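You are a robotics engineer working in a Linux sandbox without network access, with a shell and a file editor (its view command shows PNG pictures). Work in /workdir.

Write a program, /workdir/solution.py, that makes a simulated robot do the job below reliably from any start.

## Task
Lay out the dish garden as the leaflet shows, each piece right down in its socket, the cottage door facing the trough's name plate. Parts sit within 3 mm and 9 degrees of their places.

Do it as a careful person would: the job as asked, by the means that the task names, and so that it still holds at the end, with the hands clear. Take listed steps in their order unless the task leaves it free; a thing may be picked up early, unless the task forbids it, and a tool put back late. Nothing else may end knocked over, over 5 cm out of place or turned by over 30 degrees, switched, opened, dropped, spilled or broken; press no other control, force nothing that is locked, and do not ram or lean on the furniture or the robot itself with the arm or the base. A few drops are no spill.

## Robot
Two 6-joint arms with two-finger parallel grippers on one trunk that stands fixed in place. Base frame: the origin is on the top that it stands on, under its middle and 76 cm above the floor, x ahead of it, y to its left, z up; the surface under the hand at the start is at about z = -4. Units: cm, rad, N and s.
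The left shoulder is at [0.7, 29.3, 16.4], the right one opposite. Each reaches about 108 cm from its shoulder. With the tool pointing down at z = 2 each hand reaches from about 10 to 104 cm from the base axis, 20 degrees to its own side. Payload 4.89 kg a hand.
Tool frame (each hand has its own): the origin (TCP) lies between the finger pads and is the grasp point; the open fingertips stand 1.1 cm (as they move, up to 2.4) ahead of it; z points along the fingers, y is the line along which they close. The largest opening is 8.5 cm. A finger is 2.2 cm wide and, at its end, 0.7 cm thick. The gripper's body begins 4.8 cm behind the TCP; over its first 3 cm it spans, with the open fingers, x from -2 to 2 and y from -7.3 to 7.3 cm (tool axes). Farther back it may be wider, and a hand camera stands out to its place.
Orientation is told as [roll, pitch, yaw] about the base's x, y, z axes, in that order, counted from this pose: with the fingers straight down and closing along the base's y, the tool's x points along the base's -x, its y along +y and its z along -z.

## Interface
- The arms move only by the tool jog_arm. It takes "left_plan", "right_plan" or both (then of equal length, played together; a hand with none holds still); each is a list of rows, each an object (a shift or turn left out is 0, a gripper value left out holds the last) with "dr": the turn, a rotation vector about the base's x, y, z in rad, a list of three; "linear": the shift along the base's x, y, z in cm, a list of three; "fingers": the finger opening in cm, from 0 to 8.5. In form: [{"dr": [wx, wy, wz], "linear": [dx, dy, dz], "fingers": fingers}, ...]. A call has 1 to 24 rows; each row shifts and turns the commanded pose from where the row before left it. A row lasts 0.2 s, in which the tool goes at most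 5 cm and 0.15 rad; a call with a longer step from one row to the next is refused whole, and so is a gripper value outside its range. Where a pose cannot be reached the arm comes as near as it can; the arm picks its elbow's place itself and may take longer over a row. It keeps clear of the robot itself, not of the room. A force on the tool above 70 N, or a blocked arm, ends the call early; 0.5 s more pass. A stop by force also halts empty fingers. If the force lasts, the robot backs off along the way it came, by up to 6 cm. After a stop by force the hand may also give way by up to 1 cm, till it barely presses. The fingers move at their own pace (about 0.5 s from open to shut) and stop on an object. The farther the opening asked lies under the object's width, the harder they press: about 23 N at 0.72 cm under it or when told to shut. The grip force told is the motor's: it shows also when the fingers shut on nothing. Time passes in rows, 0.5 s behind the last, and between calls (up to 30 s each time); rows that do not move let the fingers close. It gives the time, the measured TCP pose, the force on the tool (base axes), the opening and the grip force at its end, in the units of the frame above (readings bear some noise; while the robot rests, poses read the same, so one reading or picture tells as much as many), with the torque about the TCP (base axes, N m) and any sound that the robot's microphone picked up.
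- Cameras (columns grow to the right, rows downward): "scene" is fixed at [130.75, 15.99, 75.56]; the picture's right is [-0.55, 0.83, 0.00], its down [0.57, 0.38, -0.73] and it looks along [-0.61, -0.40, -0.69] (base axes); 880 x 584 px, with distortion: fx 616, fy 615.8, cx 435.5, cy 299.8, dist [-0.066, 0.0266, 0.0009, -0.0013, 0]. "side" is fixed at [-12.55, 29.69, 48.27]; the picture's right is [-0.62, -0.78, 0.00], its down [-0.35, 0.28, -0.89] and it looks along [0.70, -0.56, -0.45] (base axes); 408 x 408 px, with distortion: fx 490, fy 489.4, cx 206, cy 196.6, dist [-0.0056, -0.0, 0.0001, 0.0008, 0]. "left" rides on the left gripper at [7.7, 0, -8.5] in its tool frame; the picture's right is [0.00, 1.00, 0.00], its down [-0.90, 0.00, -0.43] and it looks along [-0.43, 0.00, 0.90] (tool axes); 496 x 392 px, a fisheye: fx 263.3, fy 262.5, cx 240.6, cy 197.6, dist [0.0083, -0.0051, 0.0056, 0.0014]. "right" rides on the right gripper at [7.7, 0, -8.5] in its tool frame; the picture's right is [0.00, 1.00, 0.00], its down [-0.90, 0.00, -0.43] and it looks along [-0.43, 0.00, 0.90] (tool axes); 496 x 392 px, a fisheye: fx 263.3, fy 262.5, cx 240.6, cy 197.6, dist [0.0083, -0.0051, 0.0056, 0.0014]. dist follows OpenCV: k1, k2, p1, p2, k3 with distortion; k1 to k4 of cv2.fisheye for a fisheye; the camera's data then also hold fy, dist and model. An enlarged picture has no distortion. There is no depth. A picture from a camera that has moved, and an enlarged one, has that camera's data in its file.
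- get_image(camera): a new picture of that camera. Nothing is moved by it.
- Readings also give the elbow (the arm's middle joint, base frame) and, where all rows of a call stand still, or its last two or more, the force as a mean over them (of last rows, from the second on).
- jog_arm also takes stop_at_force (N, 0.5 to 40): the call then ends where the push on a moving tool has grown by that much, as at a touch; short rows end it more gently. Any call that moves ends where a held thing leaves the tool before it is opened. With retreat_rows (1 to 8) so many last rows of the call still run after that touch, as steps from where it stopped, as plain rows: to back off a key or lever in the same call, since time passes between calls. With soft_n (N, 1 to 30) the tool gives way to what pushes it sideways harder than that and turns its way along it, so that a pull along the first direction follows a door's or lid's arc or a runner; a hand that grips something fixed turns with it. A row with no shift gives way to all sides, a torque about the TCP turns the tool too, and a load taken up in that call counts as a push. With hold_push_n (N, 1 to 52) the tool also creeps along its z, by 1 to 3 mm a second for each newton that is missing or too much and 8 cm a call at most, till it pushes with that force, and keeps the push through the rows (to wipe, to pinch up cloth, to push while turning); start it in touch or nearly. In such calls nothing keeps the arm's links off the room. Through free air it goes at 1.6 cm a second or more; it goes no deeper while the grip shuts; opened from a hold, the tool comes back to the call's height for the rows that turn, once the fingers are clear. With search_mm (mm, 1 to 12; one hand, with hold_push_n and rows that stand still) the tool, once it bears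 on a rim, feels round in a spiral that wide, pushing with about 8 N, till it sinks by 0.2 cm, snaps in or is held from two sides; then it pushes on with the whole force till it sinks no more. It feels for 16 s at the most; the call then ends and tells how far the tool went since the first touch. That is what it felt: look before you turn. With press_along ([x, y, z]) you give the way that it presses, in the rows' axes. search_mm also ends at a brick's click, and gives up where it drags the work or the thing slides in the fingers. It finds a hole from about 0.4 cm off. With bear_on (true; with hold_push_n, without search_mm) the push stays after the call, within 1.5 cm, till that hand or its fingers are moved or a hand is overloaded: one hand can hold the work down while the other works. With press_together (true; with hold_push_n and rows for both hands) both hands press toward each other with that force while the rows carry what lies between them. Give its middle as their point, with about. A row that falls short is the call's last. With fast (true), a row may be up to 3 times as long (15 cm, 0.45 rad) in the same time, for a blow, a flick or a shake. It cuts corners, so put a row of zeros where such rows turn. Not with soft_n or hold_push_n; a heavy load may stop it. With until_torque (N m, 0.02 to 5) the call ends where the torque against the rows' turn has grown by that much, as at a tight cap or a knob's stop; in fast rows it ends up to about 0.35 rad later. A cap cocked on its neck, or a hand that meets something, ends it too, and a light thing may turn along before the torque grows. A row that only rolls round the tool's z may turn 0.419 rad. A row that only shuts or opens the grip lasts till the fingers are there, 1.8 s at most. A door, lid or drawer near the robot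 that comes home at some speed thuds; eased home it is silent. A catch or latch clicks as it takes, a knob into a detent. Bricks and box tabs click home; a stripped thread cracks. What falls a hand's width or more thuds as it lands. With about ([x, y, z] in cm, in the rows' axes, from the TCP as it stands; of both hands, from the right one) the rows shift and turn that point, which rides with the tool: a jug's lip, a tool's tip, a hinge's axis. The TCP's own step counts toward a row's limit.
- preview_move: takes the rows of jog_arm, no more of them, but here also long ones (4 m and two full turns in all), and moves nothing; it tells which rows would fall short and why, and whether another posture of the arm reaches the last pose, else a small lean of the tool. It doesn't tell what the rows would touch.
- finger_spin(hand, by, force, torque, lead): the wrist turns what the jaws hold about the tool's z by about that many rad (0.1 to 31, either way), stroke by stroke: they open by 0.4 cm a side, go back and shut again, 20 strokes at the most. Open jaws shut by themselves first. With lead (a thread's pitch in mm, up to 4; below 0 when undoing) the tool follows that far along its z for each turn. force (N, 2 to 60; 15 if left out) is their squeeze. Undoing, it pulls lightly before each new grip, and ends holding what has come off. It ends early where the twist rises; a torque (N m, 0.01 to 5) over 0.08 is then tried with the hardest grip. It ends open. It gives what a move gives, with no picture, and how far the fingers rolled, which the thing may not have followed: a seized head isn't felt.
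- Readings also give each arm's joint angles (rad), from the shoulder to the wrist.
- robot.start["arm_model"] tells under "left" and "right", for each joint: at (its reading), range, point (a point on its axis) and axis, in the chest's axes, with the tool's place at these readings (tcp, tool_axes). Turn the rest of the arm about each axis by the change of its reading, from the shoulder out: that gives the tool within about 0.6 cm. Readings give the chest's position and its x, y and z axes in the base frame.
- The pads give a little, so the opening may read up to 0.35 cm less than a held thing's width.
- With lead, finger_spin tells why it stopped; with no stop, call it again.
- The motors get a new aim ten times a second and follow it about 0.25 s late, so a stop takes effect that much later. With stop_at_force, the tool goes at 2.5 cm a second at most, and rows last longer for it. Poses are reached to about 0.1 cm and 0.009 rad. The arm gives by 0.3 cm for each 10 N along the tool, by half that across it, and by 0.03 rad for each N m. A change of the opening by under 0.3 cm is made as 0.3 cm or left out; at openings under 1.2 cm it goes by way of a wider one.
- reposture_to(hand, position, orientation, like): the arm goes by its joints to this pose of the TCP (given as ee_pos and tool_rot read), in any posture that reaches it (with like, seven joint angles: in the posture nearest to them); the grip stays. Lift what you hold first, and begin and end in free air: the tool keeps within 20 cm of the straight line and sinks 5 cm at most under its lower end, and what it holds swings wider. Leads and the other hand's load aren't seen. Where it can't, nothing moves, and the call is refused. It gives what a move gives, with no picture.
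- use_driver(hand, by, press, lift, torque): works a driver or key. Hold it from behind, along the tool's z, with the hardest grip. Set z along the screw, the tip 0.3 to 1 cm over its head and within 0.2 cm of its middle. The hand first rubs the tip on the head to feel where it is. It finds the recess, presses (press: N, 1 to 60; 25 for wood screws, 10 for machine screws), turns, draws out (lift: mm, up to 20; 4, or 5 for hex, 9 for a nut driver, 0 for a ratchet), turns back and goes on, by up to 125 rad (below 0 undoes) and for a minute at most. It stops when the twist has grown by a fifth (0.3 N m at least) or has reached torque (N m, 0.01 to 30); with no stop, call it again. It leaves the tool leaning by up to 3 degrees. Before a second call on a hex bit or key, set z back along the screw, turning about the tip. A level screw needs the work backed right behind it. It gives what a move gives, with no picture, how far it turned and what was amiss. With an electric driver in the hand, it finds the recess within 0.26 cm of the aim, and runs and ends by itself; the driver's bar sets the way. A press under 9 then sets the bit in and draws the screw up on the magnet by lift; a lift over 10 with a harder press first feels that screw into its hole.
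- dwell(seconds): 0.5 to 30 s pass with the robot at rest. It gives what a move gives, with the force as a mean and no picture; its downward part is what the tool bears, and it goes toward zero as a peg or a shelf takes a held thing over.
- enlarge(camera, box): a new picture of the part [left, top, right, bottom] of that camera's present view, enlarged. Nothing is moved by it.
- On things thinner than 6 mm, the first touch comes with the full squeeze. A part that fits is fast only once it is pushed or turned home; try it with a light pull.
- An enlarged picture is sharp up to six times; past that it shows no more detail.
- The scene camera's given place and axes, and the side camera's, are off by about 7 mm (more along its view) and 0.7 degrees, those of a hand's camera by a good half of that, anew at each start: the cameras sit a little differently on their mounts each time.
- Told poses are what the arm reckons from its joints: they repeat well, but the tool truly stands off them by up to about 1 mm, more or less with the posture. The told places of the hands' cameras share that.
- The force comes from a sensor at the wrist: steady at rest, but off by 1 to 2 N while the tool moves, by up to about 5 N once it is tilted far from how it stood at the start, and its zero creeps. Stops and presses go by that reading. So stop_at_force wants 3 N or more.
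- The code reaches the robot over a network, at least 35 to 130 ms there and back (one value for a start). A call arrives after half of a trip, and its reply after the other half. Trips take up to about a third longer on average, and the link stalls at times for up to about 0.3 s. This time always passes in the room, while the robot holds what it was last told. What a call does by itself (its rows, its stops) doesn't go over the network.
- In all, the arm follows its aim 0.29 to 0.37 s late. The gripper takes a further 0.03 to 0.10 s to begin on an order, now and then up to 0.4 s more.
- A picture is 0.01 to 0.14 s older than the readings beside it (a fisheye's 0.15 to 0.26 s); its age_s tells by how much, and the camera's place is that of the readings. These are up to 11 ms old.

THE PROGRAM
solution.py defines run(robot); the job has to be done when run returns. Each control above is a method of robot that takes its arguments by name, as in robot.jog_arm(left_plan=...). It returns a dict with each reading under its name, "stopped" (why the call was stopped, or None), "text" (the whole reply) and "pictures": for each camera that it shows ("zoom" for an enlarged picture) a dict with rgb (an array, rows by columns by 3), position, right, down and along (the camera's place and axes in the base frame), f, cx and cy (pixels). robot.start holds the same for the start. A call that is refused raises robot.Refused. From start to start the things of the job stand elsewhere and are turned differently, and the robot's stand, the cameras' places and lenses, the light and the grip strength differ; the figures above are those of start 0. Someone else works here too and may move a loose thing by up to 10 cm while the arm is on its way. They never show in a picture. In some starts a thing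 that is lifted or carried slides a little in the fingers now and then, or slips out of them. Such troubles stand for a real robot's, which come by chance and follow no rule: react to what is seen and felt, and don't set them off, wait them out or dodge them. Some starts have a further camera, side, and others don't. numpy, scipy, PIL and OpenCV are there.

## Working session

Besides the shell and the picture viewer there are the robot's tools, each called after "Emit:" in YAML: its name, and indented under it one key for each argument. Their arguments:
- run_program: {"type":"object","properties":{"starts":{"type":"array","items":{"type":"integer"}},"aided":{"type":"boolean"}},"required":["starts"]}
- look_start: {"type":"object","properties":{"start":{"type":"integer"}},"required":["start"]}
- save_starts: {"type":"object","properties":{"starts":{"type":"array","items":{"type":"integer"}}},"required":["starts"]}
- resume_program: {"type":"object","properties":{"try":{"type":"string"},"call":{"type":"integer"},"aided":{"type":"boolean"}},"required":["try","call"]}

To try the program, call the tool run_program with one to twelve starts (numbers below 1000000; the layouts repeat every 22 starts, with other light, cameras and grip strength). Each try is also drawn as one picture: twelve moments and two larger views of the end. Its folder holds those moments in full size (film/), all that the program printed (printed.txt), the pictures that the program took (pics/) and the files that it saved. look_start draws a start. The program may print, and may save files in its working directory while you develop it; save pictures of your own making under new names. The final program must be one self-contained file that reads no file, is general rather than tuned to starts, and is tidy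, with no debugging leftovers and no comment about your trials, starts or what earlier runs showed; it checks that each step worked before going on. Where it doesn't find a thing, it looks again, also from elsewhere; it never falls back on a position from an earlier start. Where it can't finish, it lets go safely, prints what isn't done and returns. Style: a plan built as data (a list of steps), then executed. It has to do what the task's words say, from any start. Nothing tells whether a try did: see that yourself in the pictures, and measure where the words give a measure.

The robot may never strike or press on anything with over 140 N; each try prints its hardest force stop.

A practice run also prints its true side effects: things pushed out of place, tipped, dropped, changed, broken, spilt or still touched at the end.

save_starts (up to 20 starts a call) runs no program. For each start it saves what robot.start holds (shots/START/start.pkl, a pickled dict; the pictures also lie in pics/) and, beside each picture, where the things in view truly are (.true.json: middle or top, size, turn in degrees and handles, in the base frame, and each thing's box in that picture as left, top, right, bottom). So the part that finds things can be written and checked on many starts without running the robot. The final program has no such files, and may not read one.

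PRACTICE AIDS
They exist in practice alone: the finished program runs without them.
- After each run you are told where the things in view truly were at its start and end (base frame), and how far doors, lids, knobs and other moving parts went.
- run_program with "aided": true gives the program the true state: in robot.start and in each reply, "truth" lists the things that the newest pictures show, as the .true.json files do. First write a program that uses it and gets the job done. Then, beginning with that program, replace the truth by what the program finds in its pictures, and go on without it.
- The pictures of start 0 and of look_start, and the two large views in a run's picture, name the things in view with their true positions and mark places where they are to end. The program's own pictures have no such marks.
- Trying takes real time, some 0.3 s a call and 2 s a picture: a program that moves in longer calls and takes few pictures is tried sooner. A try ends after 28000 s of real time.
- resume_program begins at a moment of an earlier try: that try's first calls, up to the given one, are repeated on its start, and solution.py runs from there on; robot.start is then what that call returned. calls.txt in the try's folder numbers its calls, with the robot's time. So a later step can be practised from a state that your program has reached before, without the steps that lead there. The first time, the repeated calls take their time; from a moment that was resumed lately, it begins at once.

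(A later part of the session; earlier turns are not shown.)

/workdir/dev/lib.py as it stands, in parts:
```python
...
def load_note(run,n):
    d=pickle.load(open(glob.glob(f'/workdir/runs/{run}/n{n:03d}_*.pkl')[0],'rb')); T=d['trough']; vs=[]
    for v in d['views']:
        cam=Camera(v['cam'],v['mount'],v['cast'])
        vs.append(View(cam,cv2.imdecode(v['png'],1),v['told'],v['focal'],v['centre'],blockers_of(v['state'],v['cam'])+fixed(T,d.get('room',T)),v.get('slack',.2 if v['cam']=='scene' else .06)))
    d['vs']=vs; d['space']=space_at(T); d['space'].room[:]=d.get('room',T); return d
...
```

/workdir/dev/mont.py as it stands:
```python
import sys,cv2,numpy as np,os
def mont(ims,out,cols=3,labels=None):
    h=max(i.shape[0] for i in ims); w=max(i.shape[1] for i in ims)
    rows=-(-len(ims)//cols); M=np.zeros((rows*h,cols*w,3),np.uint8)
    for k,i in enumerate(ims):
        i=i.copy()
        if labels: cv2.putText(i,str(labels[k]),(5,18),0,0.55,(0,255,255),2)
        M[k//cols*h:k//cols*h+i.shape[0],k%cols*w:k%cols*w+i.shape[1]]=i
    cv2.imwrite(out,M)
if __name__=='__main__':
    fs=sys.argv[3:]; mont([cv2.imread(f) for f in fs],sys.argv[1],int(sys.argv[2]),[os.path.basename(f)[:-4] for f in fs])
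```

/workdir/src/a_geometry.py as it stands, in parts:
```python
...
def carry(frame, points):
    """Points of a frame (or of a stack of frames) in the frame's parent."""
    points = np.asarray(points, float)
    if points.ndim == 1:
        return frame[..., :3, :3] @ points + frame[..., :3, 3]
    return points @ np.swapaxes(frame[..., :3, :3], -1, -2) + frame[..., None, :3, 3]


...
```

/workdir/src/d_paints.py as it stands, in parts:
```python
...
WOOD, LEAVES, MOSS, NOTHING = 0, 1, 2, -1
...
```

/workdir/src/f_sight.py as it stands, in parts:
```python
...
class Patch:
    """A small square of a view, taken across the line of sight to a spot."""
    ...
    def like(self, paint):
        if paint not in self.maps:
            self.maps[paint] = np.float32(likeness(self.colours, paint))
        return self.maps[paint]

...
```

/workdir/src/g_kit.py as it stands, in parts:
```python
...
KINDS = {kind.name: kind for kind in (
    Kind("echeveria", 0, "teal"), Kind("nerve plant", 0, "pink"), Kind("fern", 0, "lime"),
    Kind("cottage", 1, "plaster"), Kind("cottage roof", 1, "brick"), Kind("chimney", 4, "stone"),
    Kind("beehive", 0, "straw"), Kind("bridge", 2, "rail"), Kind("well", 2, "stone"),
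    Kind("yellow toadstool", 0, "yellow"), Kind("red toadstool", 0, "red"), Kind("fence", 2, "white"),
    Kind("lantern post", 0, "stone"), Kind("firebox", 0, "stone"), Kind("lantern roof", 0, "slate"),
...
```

```bash
cd /workdir; cat src/g_kit.py src/d_paints.py; cat dev/t46.py dev/t51.py dev/tail.py dev/lib.py
```

```text
# ---------------------------------------------------------------- the kit

def peg(paint, radius, length, chamfer, at=(0, 0)):
    return lathe(paint, [(radius - chamfer, 0), (radius, 1.6 * chamfer), (radius, length)], at, 16)


def plug_parts(paint, crown):
    return [lathe("soil", [(0.96, 0), (1.2, 0.5)]), lathe(paint, [(1.2, 0.5), (1.2, 2.86)]),
            lathe("leaves", [(0.95, 2.86), *crown], sides=10)]


def toadstool_parts(paint):
    return [peg("stem", 0.35, 1.15, 0.1), lathe("stem", [(0.55, 1.15), (0.45, 2.6)], sides=16),
            lathe(paint, [(1.15, 2.6), (1.25, 3.1), (1.15, 3.5), (0.88, 3.87), (0.45, 4.12), (0.1, 4.19)])]


PARTS = {
    "echeveria": plug_parts("teal", [(1.3, 3.4), (1.2, 4.2), (0.4, 5.0)]),
    "nerve plant": plug_parts("pink", [(1.5, 3.3), (1.4, 4.3), (0.6, 4.8)]),
    "fern": plug_parts("lime", [(1.3, 3.8), (1.2, 5.0), (0.6, 5.5)]),
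    "cottage": [
        stack("stone", [(2.05, 1.55, 0), (2.3, 1.8, 0.3), (2.3, 1.8, 1.05)]),
        stack("plaster", [(2.3, 1.8, 1.05), (2.3, 1.8, 4.2)]), stack("recess", [(1.46, 0.96, 4.1), (1.46, 0.96, 4.205)]),
        cuboid("blue", (0.5, 1.6), (1.7, 1.82), (1.07, 3.23)), cuboid("amber", (-1.72, -0.31), (1.7, 1.82), (2.0, 3.23))],
    "cottage roof": [
        stack("brick", [(1.25, 0.75, 0), (1.4, 0.9, 0.2), (1.4, 0.9, 0.7)]),
        stack("brick", [(2.7, 2.2, 0.7), (2.7, 2.2, 1.5), (2.7, 0, 3.3)]),
        stack("flue", [(0.55, 0.55, 2.75), (0.55, 0.55, 2.856), (0.55, 0, 3.306)], (-1.2, 0))],
    "chimney": [
        stack("stone", [(0.38, 0.38, 0), (0.5, 0.5, 0.2), (0.5, 0.5, 2.0)]), stack("stone", [(0.7, 0.7, 2.0), (0.7, 0.7, 3.4)]),
        lathe("clay", [(0.4, 3.4), (0.4, 3.5)], sides=12)],
    "beehive": [
        peg("soil", 0.5, 1.17, 0.15), lathe("straw", [(1.3, 1.17), (1.25, 1.96), (1.09, 2.76), (0.81, 3.46), (0.37, 4.1)])],
    "bridge": [
        peg("soil", 0.3, 1.7, 0.09, (-2.4, 0)), peg("soil", 0.3, 1.7, 0.09, (2.4, 0)),
        *arch("deck", 3.1, (-0.97, 0.97), (1.4, 1.9), 0.8),
        *arch("rail", 3.1, (0.97, 1.21), (1.4, 3.0), 0.8), *arch("rail", 3.1, (-1.21, -0.97), (1.4, 3.0), 0.8)],
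    "well": [
        stack("stone", [(1.1, 1.1, 0), (1.3, 1.3, 0.25), (1.3, 1.3, 0.9)]), lathe("stone", [(1.29, 0.9), (1.29, 2.4)]),
        lathe("water", [(0.9, 2.3), (0.9, 2.405)], sides=16),
        *[stack("timber", [(0.19, 0.19, 2.4), (0.19, 0.19, 4.0)], (x, 0)) for x in (-1.03, 1.03)],
        stack("timber", [(1.5, 1.3, 4.0), (1.5, 1.3, 4.1), (1.5, 0, 5.3)])],
    "yellow toadstool": toadstool_parts("yellow"),
    "red toadstool": toadstool_parts("red"),
    "fence": [
        *[lathe("white", [(0.3, 0), (0.3, 4.0)], (x, 0), 16) for x in (-2, 2)],
        *[stack("white", [(0.25, 0.22, 1.52), (0.25, 0.22, 3.74)], (x, 0)) for x in (-1.2, -0.4, 0.4, 1.2)],
        *[stack("white", [(2, 0.12, z - 0.17), (2, 0.12, z + 0.17)]) for z in (2.0, 3.1)]],
    "lantern post": [
        peg("stone", 0.5, 1.2, 0.16), lathe("stone", [(1.2, 1.2), (1.2, 1.73), (0.6, 2.12)]),
        lathe("stone", [(0.6, 2.12), (0.6, 3.6)], sides=16), lathe("stone", [(0.35, 3.6), (0.35, 4.1), (0.24, 4.3)], sides=16)],
    "firebox": [
        lathe("stone", [(1.15, 0), (1.15, 1.8)]), lathe("panes", [(1.16, 0.46), (1.16, 1.4)]),
        lathe("stone", [(0.35, 1.8), (0.35, 2.2), (0.24, 2.4)], sides=16), lathe("bore", [(0.43, -0.005), (0.43, 0.1)], sides=16)],
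    "lantern roof": [
        lathe("slate", [(1.7, 0), (1.7, 0.8), (0.48, 1.62)]), lathe("slate", [(0.48, 1.62), (0.3, 2.2)], sides=16),
        lathe("bore", [(0.43, -0.005), (0.43, 0.1)], sides=16)],
}


# Two faces by which a piece can be pinched: the yaw of the closing line from the piece's y, the width
# between them, their half length and heights, and the opening that passes all that is above them.
Pinch = namedtuple("Pinch", "yaw width half zs span")
PLUG_PINCHES = [Pinch(0, 2.4, 0, (0.5, 2.86), 4.5)]
CAP_PINCHES = [Pinch(0, 2.5, 0, (2.8, 3.3), 3.5)]
PINCHES = {
    "echeveria": PLUG_PINCHES, "nerve plant": PLUG_PINCHES, "fern": PLUG_PINCHES,
    "cottage": [Pinch(yaw, 3.6, 2.3, (0.3, 4.2), 4.7) for yaw in (0, 180)]
    + [Pinch(yaw, 4.6, 1.8, (0.3, 4.2), 5.7) for yaw in (90, 270)],
    "cottage roof": [Pinch(yaw, 4.4, 2.7, (0.7, 1.5), 5.5) for yaw in (0, 180)]
    + [Pinch(yaw, 5.4, 1.3, (0.7, 2.3), 6.5) for yaw in (90, 270)],
    "chimney": [Pinch(0, 1.4, 0.7, (2.0, 3.4), 2.5)],
    "beehive": [Pinch(0, 2.6, 0, (1.17, 1.96), 3.6)],
    "bridge": [Pinch(0, 2.42, 1.5, (2.2, 3.6), 3.5), Pinch(90, 6.2, 1.1, (1.4, 3.0), 7.3)],
    "well": [Pinch(0, 2.6, 0, (0.9, 4.1), 3.7), Pinch(90, 3.0, 0.6, (4.0, 4.7), 4.1)],
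    "yellow toadstool": CAP_PINCHES, "red toadstool": CAP_PINCHES,
    "fence": [Pinch(0, 0.44, 1.4, (1.5, 3.7), 2.0), Pinch(90, 4.6, 0, (0, 4.0), 5.6), Pinch(90, 4.6, 0, (3.2, 3.6), 5.6)],
    "lantern post": [Pinch(0, 1.2, 0, (2.12, 3.6), 2.3), Pinch(0, 2.4, 0, (1.2, 1.73), 3.4)],
    "firebox": [Pinch(0, 2.3, 0, (0, 1.8), 3.3)],
    "lantern roof": [Pinch(0, 3.4, 0, (0, 0.8), 4.4)],
}
PAD_HALF, PAD_LENGTH = 1.1, 3.75
Holds = namedtuple("Holds", "pinch tools costs")


def holds_of(body, pinch, step=10):
    """Tool poses, in the piece's frame, in which the pads take that pinch, each with a cost.

    A hold costs more where it is infirm, and where the hand's camera would look along the piece and miss a tilt.
    """
    tip, middle = fingertip(pinch.width), np.array([0, 0, np.mean(pinch.zs)])
    axes = spin(np.outer(np.arange(180, -180, -step) * DEG, Y)) @ TOOL_DOWN
    on_pad = np.array([[x, 0, tip - bite] for x in (-0.6, 0, 0.6) for bite in (-0.4, 0, 0.25, 0.55, 0.9, 1.4)]
                      + [[x, 0, tip - 0.2] for x in (-0.9, 0.9)])
    tools = (pose(middle, axes)[:, None] @ pose(-on_pad)).reshape(-1, 4, 4)
    face = np.array([[x, 0, z] for x in np.linspace(-pinch.half, pinch.half, 15) for z in np.linspace(*pinch.zs, 15)])
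    x, _, z = np.moveaxis(carry(inv(tools), face), -1, 0)
    inside = np.clip(np.minimum(PAD_HALF - np.abs(x), PAD_LENGTH / 2 - np.abs(z - tip + PAD_LENGTH / 2)), 0, 0.6)
    cover, deepest = inside.sum(1) + 1e-9, inside.max(1)
    costs = (1 - cover / cover.max() + 0.4 * np.abs(inside @ face[:, 0]) / cover
             + np.interp(deepest, (0.2, 0.3, 0.6), (2.2, 0.6, 0))
             + np.interp(angle_between(carry(tools, CAMERA_IN_TOOL[:3, 3]) - middle, Z) / DEG, (12, 24), (0.8, 0)))
    tools = pose(rotation=spin(pinch.yaw * DEG * Z)) @ tools
    balls = np.vstack([hand_balls(pinch.width + 0.15)] + [
        chain([x, y, tip + 0.2, 0], [x, y, tip - PAD_LENGTH, 0], 9)
        for x in np.linspace(-1.3, 1.3, 7) for y in np.array([-1, 1]) * (pinch.width / 2 + 0.09)])
    tools, costs = tools[deepest > 0.19], costs[deepest > 0.19]
    free = np.array([np.all(body.distance(carry(tool, balls[:, :3])) > balls[:, 3]) for tool in tools])
    return Holds(pinch, tools[free], costs[free])


def bulk_of(corners):
    """An upright drum or block round these corners, whichever is smaller."""
    low, high = corners.min(0), corners.max(0)
    middle = (low + high)[:2] / 2
    radius = np.linalg.norm(corners[:, :2] - middle, axis=1).max()
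    if np.pi * radius ** 2 < np.prod((high - low)[:2]):
        return drum(radius, (low[2], high[2]), middle)
    return block(*zip(low, high))


class Kind:
    """A sort of piece: its shape, how often it repeats round its upright axis (0: round), and its telltale paint."""

    def __init__(self, name, repeats, mark):
        self.name, self.repeats, self.mark = name, repeats, PAINT_NAMES.index(mark)
        parts = PARTS[name]
        self.shape = Shape(parts)
        self.body = Shape([part for part in parts if part.paint != "leaves"])
        self.leafy = len(self.body.parts) < len(parts)
        self.bulk = [bulk_of(part.corners) for part in parts] if len(parts) < 7 else [bulk_of(self.shape.corners)]
        self.same = pose(rotation=spin(np.outer(np.linspace(0, 2 * np.pi, repeats or 24, endpoint=False), Z)))

    @cached_property
    def holds(self):
        return [holds_of(self.body, pinch) for pinch in PINCHES[self.name]]

    @cached_property
    def rests(self):
        """The directions, in its own frame, that can point up while the piece rests on level ground."""
        ups = []
        for shape in (self.body, self.shape):
            planes = ConvexHull(shape.corners).equations
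            feet = self.body.middle - (planes[:, :3] @ self.body.middle + planes[:, 3])[:, None] * planes[:, :3]
            ups.append(-planes[(feet @ planes[:, :3].T + planes[:, 3]).max(1) < 0.05, :3])
        return np.vstack(ups)

    def yaws(self, step):
        return np.arange(0, 360 / self.repeats, step) * DEG if self.repeats else np.zeros(1)

    def upright(self):
        return spin(np.outer(self.yaws(15), Z))

    def look_alikes(self):
        """Turns about its middle after which the piece may look much the same."""
        turns = [np.pi * X] + [np.pi / 2 * Z, np.pi * Y] * (self.repeats in (1, 2))
        return [pose(self.shape.middle, spin(turn)) @ pose(-self.shape.middle) for turn in turns]

    def tumbled(self):
        """Rotations that cover all the ways in which the piece can lie."""
        leans = [spin(heading * Z) @ spin(tilt * DEG * Y) for tilt in (25, 50, 70, 90, 110, 135, 160, 180)
                 for heading in np.linspace(0, 2 * np.pi, int(1.5 + 15 * np.sin(tilt * DEG)), endpoint=False)]
        return (np.array(leans)[:, None] @ spin(np.outer(self.yaws(30), Z))).reshape(-1, 3, 3)


class Lump:
    """Stands in for a piece that is to be pinched just anyhow, between level jaws."""

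    def __init__(self, width, height, span, step):
        self.shape = self.body = Shape([lathe("wood", [(width / 2, 0), (width / 2, height)])])
        self.same = pose(rotation=spin(np.outer(np.arange(0, 360, 15) * DEG, Z)))
        self.holds = [holds_of(self.body, Pinch(0, width, 0, (0.35 * height, 0.55 * height), span), step)]


KINDS = {kind.name: kind for kind in (
    Kind("echeveria", 0, "teal"), Kind("nerve plant", 0, "pink"), Kind("fern", 0, "lime"),
    Kind("cottage", 1, "plaster"), Kind("cottage roof", 1, "brick"), Kind("chimney", 4, "stone"),
    Kind("beehive", 0, "straw"), Kind("bridge", 2, "rail"), Kind("well", 2, "stone"),
    Kind("yellow toadstool", 0, "yellow"), Kind("red toadstool", 0, "red"), Kind("fence", 2, "white"),
    Kind("lantern post", 0, "stone"), Kind("firebox", 0, "stone"), Kind("lantern roof", 0, "slate"),
)}
# ---------------------------------------------------------------- colours

SHADE_FLOOR = 4.0
BOARD_COLOUR = np.array([5.09, 0.20, -0.36])
NEUTRAL = np.array([0.02, -0.08])
# Log brightness, redness and blueness of each paint once the board has its own colour, then how
# far its strength and its hue stray. What "leaves" look like is left open.
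PAINTS = {
    "wood": (4.7, 0.25, -0.41, 0.075, 0.04), "leaves": (4.0, 0.0, -0.5, 1.0, 1.0),
    "moss": (4.3, -0.19, -0.96, 0.25, 0.10), "ring": (5.3, 0.10, -0.28, 0.08, 0.05),
    "glaze": (4.5, -0.10, 0.05, 0.20, 0.15),
    "plaster": (5.1, 0.10, -0.20, 0.06, 0.03), "recess": (4.8, 0.11, -0.22, 0.05, 0.03),
    "white": (5.1, 0.11, -0.19, 0.07, 0.03), "stem": (4.8, 0.16, -0.24, 0.07, 0.025),
    "stone": (4.4, 0.09, -0.17, 0.065, 0.03), "slate": (4.2, 0.04, -0.17, 0.055, 0.03),
    "bore": (3.4, 0.07, -0.15, 0.08, 0.06), "blue": (4.25, -0.16, 0.29, 0.22, 0.12),
    "amber": (4.6, 0.26, -0.83, 0.16, 0.06), "panes": (4.3, 0.27, -0.85, 0.55, 0.08),
    "brick": (4.5, 0.79, -0.36, 0.11, 0.05), "flue": (3.65, 0.74, -0.28, 0.16, 0.06),
    "clay": (4.65, 0.64, -0.54, 0.10, 0.05), "red": (4.15, 1.42, -0.33, 0.40, 0.15),
    "yellow": (4.45, 0.30, -1.95, 0.75, 0.10), "timber": (4.0, 0.48, -0.47, 0.11, 0.055),
    "water": (3.1, -0.28, 0.17, 0.25, 0.10), "deck": (4.6, 0.41, -0.52, 0.09, 0.035),
    "rail": (4.2, 0.96, -0.47, 0.22, 0.16), "soil": (3.55, 0.52, -0.55, 0.14, 0.07),
    "straw": (4.45, 0.48, -1.13, 0.18, 0.05), "lime": (3.95, -0.47, -1.23, 0.17, 0.10),
    "pink": (4.25, 0.84, 0.15, 0.13, 0.11), "teal": (4.2, -0.84, -0.11, 0.24, 0.08),
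}
PAINT_NAMES = list(PAINTS)
PAINT_TABLE = np.array(list(PAINTS.values()), np.float32)
WOOD, LEAVES, MOSS, NOTHING = 0, 1, 2, -1
BRIGHTNESS_SPREAD = 0.5


def colours_of(rgb):
    """Log brightness, and how much more red and more blue there is than green."""
    red, green, blue = np.moveaxis(np.log(rgb + SHADE_FLOOR), -1, 0)
    return np.stack([(red + green + blue) / 3, red - green, blue - green], axis=-1)


def paint_density(colours, paints):
    """The density of these paints at these colours, and their highest density."""
    light, red, blue, strength, hue = np.moveaxis(PAINT_TABLE[paints], -1, 0)
    way = unit(np.stack([red, blue], axis=-1) - NEUTRAL).astype(np.float32)
    off_red, off_blue = colours[..., 1] - red, colours[..., 2] - blue
    square = (((colours[..., 0] - light) / BRIGHTNESS_SPREAD) ** 2
              + ((off_red * way[..., 0] + off_blue * way[..., 1]) / strength) ** 2
              + ((off_blue * way[..., 0] - off_red * way[..., 1]) / hue) ** 2)
    return np.exp(-square / 2) / (strength * hue), 1 / (strength * hue)


def likeness(colours, paints):
    """From 0 to 1, how sure it is that these colours are these paints rather than wood, moss or anything else."""
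    density, peak = paint_density(colours, paints)
    rivals = sum(np.where(np.asarray(paints) == rival, 0, paint_density(colours, rival)[0]) for rival in (WOOD, MOSS))
    return density / (density + rivals + 0.01 * peak)
exec(open('/workdir/dev/lib.py').read())
run,n,name=sys.argv[1],int(sys.argv[2]),sys.argv[3]
d=load_note(run,n); k=KINDS[name]; sp=d['space']; TT=d['truth'].get('things',[])
vs=[v.behind([(KINDS[kk].shape,f) for kk,f,s in d['pieces'] if f is not None and (kk!=name or np.linalg.norm(f[:3,3]-d['frame'][:3,3])>5)]) for v in d['vs']]
spot=carry(d['frame'],k.shape.middle); t0=time.time()
S=Search(k,vs,spot,2.6,sp); _s=Search.settle; seen=[]
def settle(self,frame,standing):
    f=_s(self,frame,standing); seen.append(f)
    parts=[(round(float(edges_borne_out(k.shape,f.frame,v).sum())),len(edges_borne_out(k.shape,f.frame,v))) for v in self.views]
    print(f"from {tilt_of(frame)/DEG:.0f} q {f.quality:.2f} {'S' if standing else ''}",true_err(k,f.frame,TT),[round(float(agreement(k.shape,f.frame,v)[0]),2) for v in self.views],parts); return f
Search.settle=settle
b=best_of([S.standing(),S.tumbled()]); print('best',b.quality,true_err(k,b.frame,TT),time.time()-t0)
cv2.imwrite('/workdir/v/a.jpg',np.hstack([cv2.resize(im,(int(im.shape[1]*500/im.shape[0]),500)) for im in [draw(v,[(k.shape,b.frame)]) for v in vs]]))
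import re,glob,collections,numpy as np,sys
for what in ('confirm','sight','check','inspect','study'):
    Q=collections.defaultdict(list)
    for run in sorted(sum((glob.glob('/workdir/runs/'+t+'_*') for t in sys.argv[1:]),[])):
        for line in open(run+'/out.txt'):
            m=re.match(r' *(\d+) t\d+ c\d+ '+what+r' (.*?) q (\S+) .* tilt (\S+) yaw .*TRUE err \[(.*?)\] tilt (\S+)',line)
            if m and np.linalg.norm(np.array(m[5].split(),float))<.6 and abs(float(m[4])-float(m[6]))<10: Q[m[2]].append(float(m[3]))
    print(what,'; '.join(f"{k[:10]} {np.sort(v)[0]:.2f}/{np.sort(v)[min(1,len(v)-1)]:.2f}/{np.median(v):.2f}" for k,v in Q.items()))


# ---- development logging
import time as _time, pickle as _pickle, traceback as _tb, os as _os
np.set_printoptions(precision=2, suppress=True, linewidth=200)
_S = dict(out=None, rig=None, truth={}, n=0, t0=_time.time())
_LIMIT = 7000
_TN = {'plug echeveria': 'echeveria', 'plug nerve plant': 'nerve plant', 'plug fern': 'fern', 'cottage chimney': 'chimney', 'straw beehive': 'beehive', 'garden bridge': 'bridge', 'wishing well': 'well', 'picket fence': 'fence', 'lantern firebox': 'firebox', 'garden toadstool': 'toadstool'}


def _truth_of(piece, frame):
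    c = [t for t in _S['truth'].get('things', []) if _TN.get(t['name'], t['name']) == piece.kind.name or t['name'] == 'garden toadstool' and 'toad' in piece.kind.name]
    if not c or frame is None:
        return ''
    t = min(c, key=lambda t: np.linalg.norm(t['centre'] - carry(frame, piece.kind.shape.middle)))
    return f"| TRUE err {carry(frame, [0, 0, t['size'][2] / 2]) - t['centre']} tilt {t['tilt']} yaw {t['yaw']} foot {t['foot_top_z'][0]}"


def _save(tag, views, shape, frame, extra):
    name = f"n{_S['n']:03d}_{tag}"
    ims = []
    for k, v in enumerate(views):
        im = v.rgb[..., ::-1].copy()
        for sh, fr, vv, col in [(shape, frame, v, (0, 255, 0))] + ([(*extra, (255, 0, 255))] if extra and k == 0 else []):
            if fr is not None:
                for p in visible_edges(sh, fr, vv, 0.15).pixels:
                    cv2.circle(im, tuple(np.round(p * 8).astype(int)), 7, col, -1, cv2.LINE_AA, 3)
        ims.append(cv2.resize(im, (int(im.shape[1] * 440 / im.shape[0]), 440), interpolation=cv2.INTER_AREA))
    if ims:
        cv2.imwrite(name + '.jpg', np.hstack(ims))
    _pickle.dump(dict(frame=frame, trough=_S['rig'].space.trough, room=_S['rig'].space.room, state={k: v for k, v in _S['rig'].reading.items() if k not in ('pictures', 'text', 'truth')},
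                      pieces=[(p.kind.name, p.frame, p.seated) for p in _S['g'].pieces], truth=_S['truth'],
                      views=[dict(cam=v.camera.name, mount=v.camera.mount, cast=v.camera.cast, told=v.told, slack=v.slack, focal=v.focal, centre=v.centre,
                                  png=cv2.imencode('.jpg', v.rgb, [1, 95])[1], state=_S.get(id(v.rgb))) for v in views]), open(name + '.pkl', 'wb'))


def note(*args, views=None, extra=None):
    out, piece, frame = [], None, None
    o = _S['rig'].space.trough[:3, 3]
    for a in args:
        if isinstance(a, Piece):
            piece = a
            out.append(a.kind.name)
        elif isinstance(a, Finding):
            frame = a.frame
            out.append(f"q {a.quality:.2f}" + (f" foot {frame[:3, 3] - o} tilt {tilt_of(frame) / DEG:.1f} yaw {yaw_of(frame) / DEG:.0f} {'S' if a.standing else ''}" if frame is not None else ''))
        elif isinstance(a, Move):
            out.append(f"{a.side} {a.purpose} w{a.pinch.width:.2f} cost {a.cost:.1f} tilts {angle_between(a.take[:3, 2], -Z) / DEG:.0f}/{angle_between(a.put[:3, 2], -Z) / DEG:.0f} cam {'up' if a.put[2, 0] > 0 else 'low'} tip-foot {carry(inv(piece.frame) @ a.take, [0, 0, fingertip(a.pinch.width)])}")
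        else:
            out.append(f"{a:.2f}" if isinstance(a, float) else str(a))
    _S['n'] += 1
    print(f"{_S['n']:3d} t{_S['rig'].reading['clock']:.0f} c{_S['calls']}", *out, _truth_of(piece, frame) if piece else '', *(['REG', REG] if REG else []), file=_S['out'], flush=True)
    REG.clear()
    if views:
        _save(args[0], views, piece.kind.shape, frame, extra)


class _Spy:
    def __init__(self, robot):
        self._robot = robot

    def __getattr__(self, name):
        thing = getattr(self._robot, name)
        if name in ('start', 'Refused'):
            return thing

        def call(**k):
            _S['calls'] += 1
            if _time.time() - _S['t0'] > _LIMIT:
                raise TimeoutError('dev limit')
            r = thing(**k)
            if r.get('truth') and name == 'enlarge':
                t = r['truth']
                _S['truth'] = t if isinstance(t, dict) else dict(things=t)
            if name == 'enlarge':
                r['pictures']['zoom']['rgb'] = np.ascontiguousarray(r['pictures']['zoom']['rgb'])
                _S[id(r['pictures']['zoom']['rgb'])] = {k: v for k, v in _S['rig'].reading.items() if k.endswith(('pos', 'rot', 'opening', 'angles'))}
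            odd = {k: v for k, v in r.items() if 'leant' in k or 'out of reach' in k or 'sound' in k}
            if name != 'enlarge' and (r.get('stopped') and 'stop_at_force' not in k or odd):
                print('   !', _S['calls'], r.get('stopped'), odd, file=_S['out'], flush=True)
            return r
        return call


_run, _init = run, Gardener.__init__


def _spy_init(self, robot):
    _init(self, robot)
    _S.update(rig=self.rig, g=self)


Gardener.__init__ = _spy_init


def run(robot):
    _S.update(out=open('out.txt', 'w'), calls=0)
    try:
        _run(_Spy(robot))
    except Exception:
        print(_tb.format_exc(), file=_S['out'], flush=True)
        print('CRASH', _tb.format_exc()[-300:])
    import json
    t = robot.get_image(camera='scene').get('truth')
    if t:
        json.dump(t if isinstance(t, dict) else dict(things=t), open('end.json', 'w'), default=lambda a: a.tolist())
    note('end', 'cpu', _time.process_time(), 'real', _time.time() - _S['t0'], [p.kind.name for p in _S['g'].pieces if not p.seated])
import glob,os,sys
os.environ.setdefault('OPENBLAS_NUM_THREADS','1')
for _f in sorted(glob.glob('/workdir/src/[a-z]_*.py')): exec(compile(open(_f).read(),_f,'exec'))
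import pickle,json,time
sys.path.insert(0,'/workdir/dev')
from mont import mont
np.set_printoptions(precision=2,suppress=True,linewidth=160)
def start(i): return pickle.load(open(f'/workdir/shots/{i}/start.pkl','rb'))
def truth(i):
    T={}
    for f in glob.glob(f'/workdir/shots/{i}/pics/000_*.true.json'):
        for th in json.load(open(f))['things']: T[(th['name'],tuple(th['centre']))]=th
    return list(T.values())
def stand(i):
    f=[t['centre'] for t in truth(i) if t['name']=='picket fence']; f=np.mean(f,0); return np.round(f[:2]-[40.5,-20.95])
def logs(runs=(0,17,3,21,14,5),tag='012'):
    out=[]
    for i in runs:
        for e in pickle.load(open(f'/workdir/runs/{tag}_start{i}/log.pkl','rb')): e['start']=i; out.append(e)
    return out
def draw(view,items,scale=1,reach=None):
    im=cv2.resize(view.rgb[...,::-1],None,fx=scale,fy=scale,interpolation=cv2.INTER_AREA if scale<1 else cv2.INTER_CUBIC).copy()
    for sh,fr in items:
        e=visible_edges(sh,fr,view,0.08)
        for p in e.pixels: cv2.circle(im,tuple(np.round(((p+.5)*scale-.5)*8).astype(int)),6,(0,255,0),-1,cv2.LINE_AA,3)
    return im
TNAME={'plug echeveria':'echeveria','plug nerve plant':'nerve plant','plug fern':'fern','cottage':'cottage','cottage roof':'cottage roof','cottage chimney':'chimney','straw beehive':'beehive','garden bridge':'bridge','wishing well':'well','red':'red toadstool','yellow':'yellow toadstool','picket fence':'fence','lantern post':'lantern post','lantern firebox':'firebox','lantern roof':'lantern roof'}

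O=np.array([79.8,-19.275,0])
def undist(cam,p,zoom=1):
    K=np.array([[p['f'],0,p['cx']-.5],[0,p.get('fy',p['f']),p['cy']-.5],[0,0,1]]); K2=K.copy(); K2[1,1]=K[0,0]
    im=cv2.undistort(np.ascontiguousarray(p['rgb']),K,np.array(p['dist'],float),None,K2); q=dict(p); q['rgb']=im; return View.of(cam,q)
def blockers_of(state,cam):
    out=[]
    for h in SIDES:
        T=pose(state[h+'_ee_pos'],Rotation.from_euler('xyz',state[h+'_tool_rot']).as_matrix()@TOOL_DOWN)
        out+=arm_blockers(h,np.delete(state[h+'_joint angles'],2),T,state[h+'_opening'],h==cam)
    return out
def kname(t): return TNAME.get(t['name'],'toadstool')
def new_pieces(): return [Piece(k) for k in KINDS.values()]+[Piece(KINDS['fence'])]
def compare(p,T):
    """error of piece against the truth list"""
    if p.frame is None: return None
    c=[t for t in T if kname(t)==p.kind.name or (kname(t)=='toadstool' and 'toadstool' in p.kind.name)]
    t=min(c,key=lambda t:np.linalg.norm(t['centre']-p.middle)); mid=carry(p.frame,[0,0,t['size'][2]/2])
    dy=(yaw_of(p.frame)/DEG-t['yaw']-180); per=360/max(p.kind.repeats,1); dy=(dy+per/2)%per-per/2 if p.kind.repeats and t['tilt']<30 else 0
    return mid-t['centre'],tilt_of(p.frame)/DEG,t['tilt'],dy
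def logviews(i,cal):
    T,c=cal[i]; cams={n:Camera(n,*c[n]) for n in c}; L=logs([i])
    for e in L: e['view']=View.of(cams[e['cam']],e['pic'],blockers_of(e['state'],e['cam'])+fixed(T,T))
    return T,L
def note(*a,**k): pass
PLAN=LEAFLET
def fixed(T,room): return [(TRAY_SHAPE,T)]+[(s,room) for s in SCREENS]
def space_at(T):
    sp=Space(); sp.room[:]=T; sp.trough[:]=T; return sp
def load_note(run,n):
    d=pickle.load(open(glob.glob(f'/workdir/runs/{run}/n{n:03d}_*.pkl')[0],'rb')); T=d['trough']; vs=[]
    for v in d['views']:
        cam=Camera(v['cam'],v['mount'],v['cast'])
        vs.append(View(cam,cv2.imdecode(v['png'],1),v['told'],v['focal'],v['centre'],blockers_of(v['state'],v['cam'])+fixed(T,d.get('room',T)),v.get('slack',.2 if v['cam']=='scene' else .06)))
    d['vs']=vs; d['space']=space_at(T); d['space'].room[:]=d.get('room',T); return d
def pic_view(run,n,cam,blockers):
    p=json.load(open(f'/workdir/runs/{run}/pics/{n:03d}_zoom.json')); p['rgb']=cv2.imread(f'/workdir/runs/{run}/pics/{n:03d}_zoom.png')[...,::-1]
    return View.of(cam,p,blockers)
def true_err(kind,frame,T):
    c=[t for t in T if kname(t)==kind.name or (kname(t)=='toadstool' and 'toadstool' in kind.name and 'toad' in t['name'])]
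    if not c or frame is None: return None
    t=min(c,key=lambda t:np.linalg.norm(t['centre']-carry(frame,kind.shape.middle)))
    return carry(frame,[0,0,t['size'][2]/2])-t['centre'],round(tilt_of(frame)/DEG,1),t['tilt']
```

```bash
cd /workdir; grep -n "nerve" runs/020_start54/out.txt | cut -c1-260 | head -40; python dev/t46.py 020_start54 20 'nerve plant'
```

```text
16: 16 t51 c29 found nerve plant q 0.62 foot [30.32 -3.67 -2.47] tilt 87.6 yaw 136  | TRUE err [-0.8   1.32  0.13] tilt 87 yaw 97.0 foot -4.7
20: 20 t78 c40 study nerve plant q 0.79 foot [30.64 -2.61 -4.  ] tilt 0.0 yaw 4 S | TRUE err [-0.69 -0.05  0.95] tilt 87 yaw 97.0 foot -4.7
31: 31 t169 c81 move nerve plant right seat w2.40 cost 1.8 tilts 30/30 cam low tip-foot [ 0.5  -0.13  1.98] 
32: 32 t185 c86 confirm nerve plant q 0.59 foot [30.53 -2.5  -3.99] tilt 0.0 yaw 6 S True | TRUE err [-0.8   0.06  0.96] tilt 87 yaw 97.0 foot -4.7
33: 33 t185 c86 move nerve plant right seat w2.40 cost 1.5 tilts 30/30 cam low tip-foot [ 0.5  -0.13  1.98] 
35: 35 t208 c98 sight nerve plant q 0.39 foot [-5.61 -5.35  1.36] tilt 5.1 yaw -135  moved [ 0.33  0.18 -0.1 ] 4.96 | TRUE err [0.86 0.5  0.9 ] tilt 85 yaw -28.0 foot 0.8 REG [('track', 0.89), ('r', 0.78, [0.1, 0.05]), ('s', 0.92, [-0.11, -0.05])]
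40: 39 t233 c107 sight nerve plant q 0.50 foot [-5.81 -5.39  1.5 ] tilt 2.9 yaw -135  moved [0.15 0.16 0.01] 3.22 | TRUE err [0.96 0.59 0.55] tilt 65 yaw 8.0 foot 0.6 REG [('r', 0.82, [0.12, 0.15]), ('s', 0.92, [-0.08, -0.08])]
44: 43 t261 c116 sight nerve plant q 0.54 foot [-5.98 -5.51  1.58] tilt 0.8 yaw -135  moved [-0.02 -0.06  0.08] 0.72 | TRUE err [1.08 0.58 0.43] tilt 53 yaw 12.0 foot 0.6 REG [('r', 0.84, [0.2, -0.08]), ('s', 0.93, [-0.11, 0.0])]
45: 44 t263 c117 SETBACK nerve plant it slipped out of the fingers 
47: 46 t266 c121 check nerve plant q 0.52 foot [-6.05 -5.56 -0.19] tilt 6.9 yaw 1  off [-0.37  0.02  0.39] | TRUE err [0.71 0.48 0.24] tilt 73 yaw -47.0 foot -1.0 REG [('s', 0.9, [-0.0, -0.0]), ('r', 0.8, [0.07, 0.05])]
48: 47 t280 c126 check nerve plant q 0.40 foot [-6.1  -5.49 -0.63] tilt 0.3 yaw 0  off [-0.14  0.05 -0.04] | TRUE err [ 0.95  0.51 -0.19] tilt 73 yaw -47.0 foot -1.0 REG [('s', 0.9, [-0.0, -0.0]), ('r', 0.8, [0.07, 0.05]), ('r', 0.85, [0.01, 0.0]), ('r', 0.82,
159:156 t956 c481 inspect nerve plant q 0.39 foot [-5.94 -5.47 -0.57] tilt 0.6 yaw 0  off [0.02 0.04 0.03] | TRUE err [ 1.    0.6  -0.12] tilt 73 yaw -47.0 foot -1.0
160:157 t963 c486 check nerve plant q 0.49 foot [-5.88 -5.86 -0.05] tilt 13.9 yaw 1  off [-0.21  0.16  0.48] | TRUE err [0.77 0.73 0.32] tilt 73 yaw -47.0 foot -1.0 REG [('track', 0.81), ('s', 0.81, [0.06, -0.07]), ('l', 0.87, [0.05, -0.18]), ('l', 0.88, [-0.1
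175:172 t971 c491 study nerve plant q 0.44 foot [-6.35 -5.58  0.6 ] tilt 0.0 yaw 9 S | TRUE err [0.6  0.52 1.04] tilt 73 yaw -47.0 foot -1.0
176:173 t1205 c591 move nerve plant left seat w2.40 cost 1.4 tilts 20/20 cam low tip-foot [ 0.49 -0.28  1.89]  REG [('track', 0.77), ('track', 0.77)]
177:174 t1222 c596 confirm nerve plant q 0.54 foot [-6.2  -5.63  0.6 ] tilt 0.0 yaw 11 S True | TRUE err [0.75 0.46 1.05] tilt 73 yaw -47.0 foot -1.0
178:175 t1222 c596 move nerve plant left seat w2.40 cost 0.9 tilts 20/20 cam low tip-foot [ 0.49 -0.28  1.89] 
180:177 t1231 c600 SETBACK nerve plant the fingers closed on nothing 
182:179 t1234 c604 check nerve plant q 0.56 foot [-6.04 -5.1   0.5 ] tilt 12.6 yaw -1  off [ 0.03 -0.17  1.03] | TRUE err [1.19 0.12 0.88] tilt 74 yaw -56.0 foot -0.9 REG [('s', 0.79, [0.01, -0.0]), ('l', 0.65, [-0.05, -0.13])]
183:180 t1242 c608 check nerve plant q 0.43 foot [-6.07 -5.45 -0.65] tilt 0.4 yaw -0  off [-0.03  0.03 -0.05] | TRUE err [ 1.13  0.32 -0.21] tilt 74 yaw -56.0 foot -0.9 REG [('s', 0.79, [0.01, -0.0]), ('l', 0.65, [-0.05, -0.13]), ('l', 0.76, [-0.19, -0.11]), (
from 0 q 0.78 S (array([-0.7 , -0.03,  0.95]), np.float64(0.0), 87) [0.0, 0.74, 0.63] [(0, 0), (28, 49), (20, 52)]
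from 25 q 0.42  (array([-0.96,  0.9 ,  1.37]), np.float64(31.7), 87) [0.74, 0.0, 0.51] [(26, 47), (0, 0), (12, 22)]
from 25 q 0.58  (array([-0.02,  0.68,  1.2 ]), np.float64(37.5), 87) [0.64, 0.69, 0.68] [(33, 70), (42, 70), (34, 60)]
from 25 q 0.54  (array([-1.63,  0.42,  1.06]), np.float64(43.2), 87) [0.66, 0.64, 0.58] [(38, 78), (32, 72), (31, 82)]
from 0 q 0.57  (array([-0.82, -0.31,  1.29]), np.float64(23.3), 87) [0.65, 0.66, 0.59] [(23, 53), (42, 85), (38, 91)]
from 50 q 0.57  (array([-0.69,  1.26,  0.37]), np.float64(72.1), 87) [0.66, 0.6, 0.54] [(52, 99), (33, 83), (30, 85)]
from 25 q 0.55  (array([0.02, 0.3 , 1.17]), np.float64(33.4), 87) [0.72, 0.59, 0.6] [(40, 68), (32, 79), (33, 78)]
from 37 q 0.54  (array([0.11, 0.5 , 0.85]), np.float64(47.5), 87) [0.63, 0.64, 0.7] [(42, 87), (43, 89), (48, 85)]
from 143 q 0.36  (array([-0.11, -0.05, -0.44]), np.float64(135.8), 87) [0.49, 0.51, 0.49] [(40, 102), (47, 103), (45, 109)]
best 0.7810083130058443 (array([-0.7 , -0.03,  0.95]), np.float64(0.0), 87) 1.163661003112793
```

View /workdir/v/a.jpg

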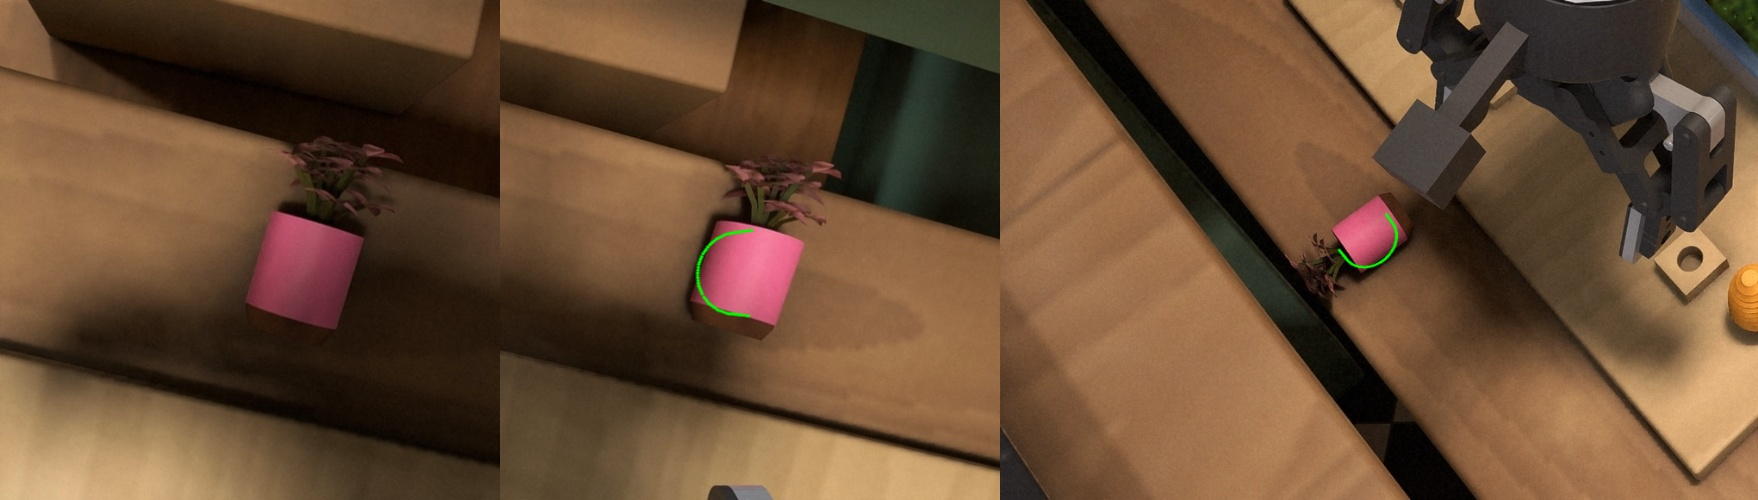

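```bash
cd /workdir; cat > dev/t52.py <<'E'
exec(open('/workdir/dev/lib.py').read())
import re,collections
rows=[]
for run in sorted(glob.glob('/workdir/runs/020_*'))+sorted(glob.glob('/workdir/runs/018_*')):
    for line in open(run+'/out.txt'):
        m=re.match(r' *(\d+) t\d+ c\d+ (study|confirm|sight|check) (echeveria|nerve plant|fern) q (\S+) .* tilt (\S+) yaw .*TRUE err \[(.*?)\] tilt (\S+)',line)
        if not m: continue
        try: d=load_note(os.path.basename(run),int(m[1]))
        except Exception as e: continue
        k=KINDS[m[3]]; ok=np.linalg.norm(np.array(m[6].split(),float))<.7 and abs(float(m[5])-float(m[7]))<10
        for v in d['vs']:
            fr=d['frame']; patch=Patch(v,carry(fr,k.shape.middle),k.shape.radius+.5,.12)
            depths,paints=patch.paints(k.shape,fr[:3,:3]); shown=patch.open_range>depths-.2
            own=(paints==k.mark)&shown; lv=(paints==LEAVES)&shown; L=patch.like(k.mark)
            rows.append((m[3],m[2],ok,v.camera.name,own.sum(),L[own].mean() if own.any() else 0,lv.sum(),L[lv].mean() if lv.any() else 0,os.path.basename(run),m[1]))
for name in ('echeveria','nerve plant','fern'):
    for ok in (True,False):
        R=[r for r in rows if r[0]==name and r[2]==ok and r[6]>50]
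        if R: print(name,ok,len(R),'own',np.percentile([r[5] for r in R if r[4]>30],[5,25,50,75,95]),'leaves',np.percentile([r[7] for r in R],[5,25,50,75,95,100]))
for r in rows:
    if not r[2]: print(*[round(float(x),2) if isinstance(x,(float,np.floating)) else x for x in r])
E
python dev/t52.py
```

```text
echeveria True 115 own [0.74 0.86 0.9  0.93 0.96] leaves [0.06 0.08 0.13 0.19 0.31 0.44]
nerve plant True 138 own [0.51 0.87 0.92 0.96 0.98] leaves [0.05 0.17 0.26 0.31 0.37 0.45]
nerve plant False 48 own [0.22 0.43 0.66 0.75 0.91] leaves [0.05 0.19 0.32 0.43 0.71 0.97]
fern True 144 own [0.53 0.77 0.83 0.86 0.93] leaves [0.   0.04 0.11 0.16 0.26 0.33]
fern False 8 own [0.38 0.45 0.69 0.78 0.84] leaves [0.02 0.11 0.32 0.41 0.5  0.51]
nerve plant study False right 39 0.81 541 0.54 020_start48 27
nerve plant study False right 300 0.92 460 0.15 020_start48 27
nerve plant study False scene 230 0.75 451 0.31 020_start48 27
nerve plant study False right 260 0.57 478 0.36 020_start48 27
nerve plant study False right 49 0.71 539 0.56 020_start48 29
nerve plant study False right 302 0.88 460 0.16 020_start48 29
nerve plant study False scene 232 0.73 451 0.32 020_start48 29
nerve plant study False right 280 0.56 471 0.33 020_start48 29
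nerve plant study False right 46 0.72 540 0.56 020_start48 31
nerve plant study False right 301 0.88 461 0.17 020_start48 31
nerve plant study False scene 244 0.72 457 0.32 020_start48 31
nerve plant study False right 278 0.55 473 0.33 020_start48 31
nerve plant study False right 37 0.77 539 0.57 020_start48 33
nerve plant study False right 300 0.88 461 0.16 020_start48 33
nerve plant study False scene 237 0.73 453 0.32 020_start48 33
nerve plant study False right 153 0.81 530 0.4 020_start48 33
nerve plant confirm False right 222 0.66 506 0.34 020_start48 35
nerve plant confirm False scene 227 0.77 451 0.29 020_start48 35
nerve plant sight False right 369 0.32 350 0.2 020_start48 38
nerve plant sight False scene 72 0.08 0 0 020_start48 38
nerve plant sight False right 372 0.4 334 0.26 020_start48 42
nerve plant sight False scene 54 0.15 0 0 020_start48 42
nerve plant study False right 0 0 519 0.67 020_start54 20
nerve plant study False right 139 0.95 527 0.38 020_start54 20
nerve plant study False scene 161 0.91 477 0.43 020_start54 20
nerve plant confirm False right 218 0.52 514 0.4 020_start54 32
nerve plant confirm False scene 159 0.89 322 0.68 020_start54 32
nerve plant sight False right 371 0.35 327 0.21 020_start54 35
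nerve plant sight False scene 0 0 0 0 020_start54 35
nerve plant sight False right 373 0.48 316 0.41 020_start54 39
nerve plant sight False scene 0 0 0 0 020_start54 39
nerve plant sight False right 365 0.54 304 0.38 020_start54 43
nerve plant sight False scene 0 0 0 0 020_start54 43
nerve plant check False scene 118 0.51 51 0.94 020_start54 46
nerve plant check False right 324 0.4 445 0.46 020_start54 46
nerve plant check False scene 109 0.35 62 0.97 020_start54 47
nerve plant check False right 219 0.16 471 0.57 020_start54 47
nerve plant check False right 259 0.68 435 0.05 020_start54 47
nerve plant check False right 231 0.12 454 0.31 020_start54 47
nerve plant check False scene 188 0.22 477 0.3 020_start54 157
nerve plant check False left 229 0.73 484 0.04 020_start54 157
nerve plant check False left 239 0.22 483 0.23 020_start54 157
nerve plant study False left 71 0.59 533 0.18 020_start54 172
nerve plant study False left 348 0.5 424 0.0 020_start54 172
nerve plant study False scene 223 0.36 474 0.09 020_start54 172
nerve plant confirm False left 213 0.74 516 0.21 020_start54 174
nerve plant confirm False scene 221 0.76 276 0.61 020_start54 174
nerve plant check False scene 292 0.65 186 0.21 020_start54 179
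nerve plant check False left 300 0.71 464 0.05 020_start54 179
nerve plant check False scene 159 0.29 280 0.73 020_start54 180
nerve plant check False left 176 0.47 514 0.36 020_start54 180
nerve plant check False left 252 0.71 437 0.04 020_start54 180
nerve plant check False left 199 0.23 487 0.14 020_start54 180
fern study False right 157 0.76 440 0.33 020_start55 19
fern study False right 135 0.83 432 0.31 020_start55 19
fern study False scene 103 0.85 378 0.48 020_start55 19
fern study False right 408 0.46 435 0.0 020_start55 19
fern study False right 132 0.73 438 0.39 020_start55 21
fern study False right 342 0.65 471 0.07 020_start55 21
fern study False scene 219 0.44 402 0.51 020_start55 21
fern study False right 339 0.35 469 0.13 020_start55 21
```

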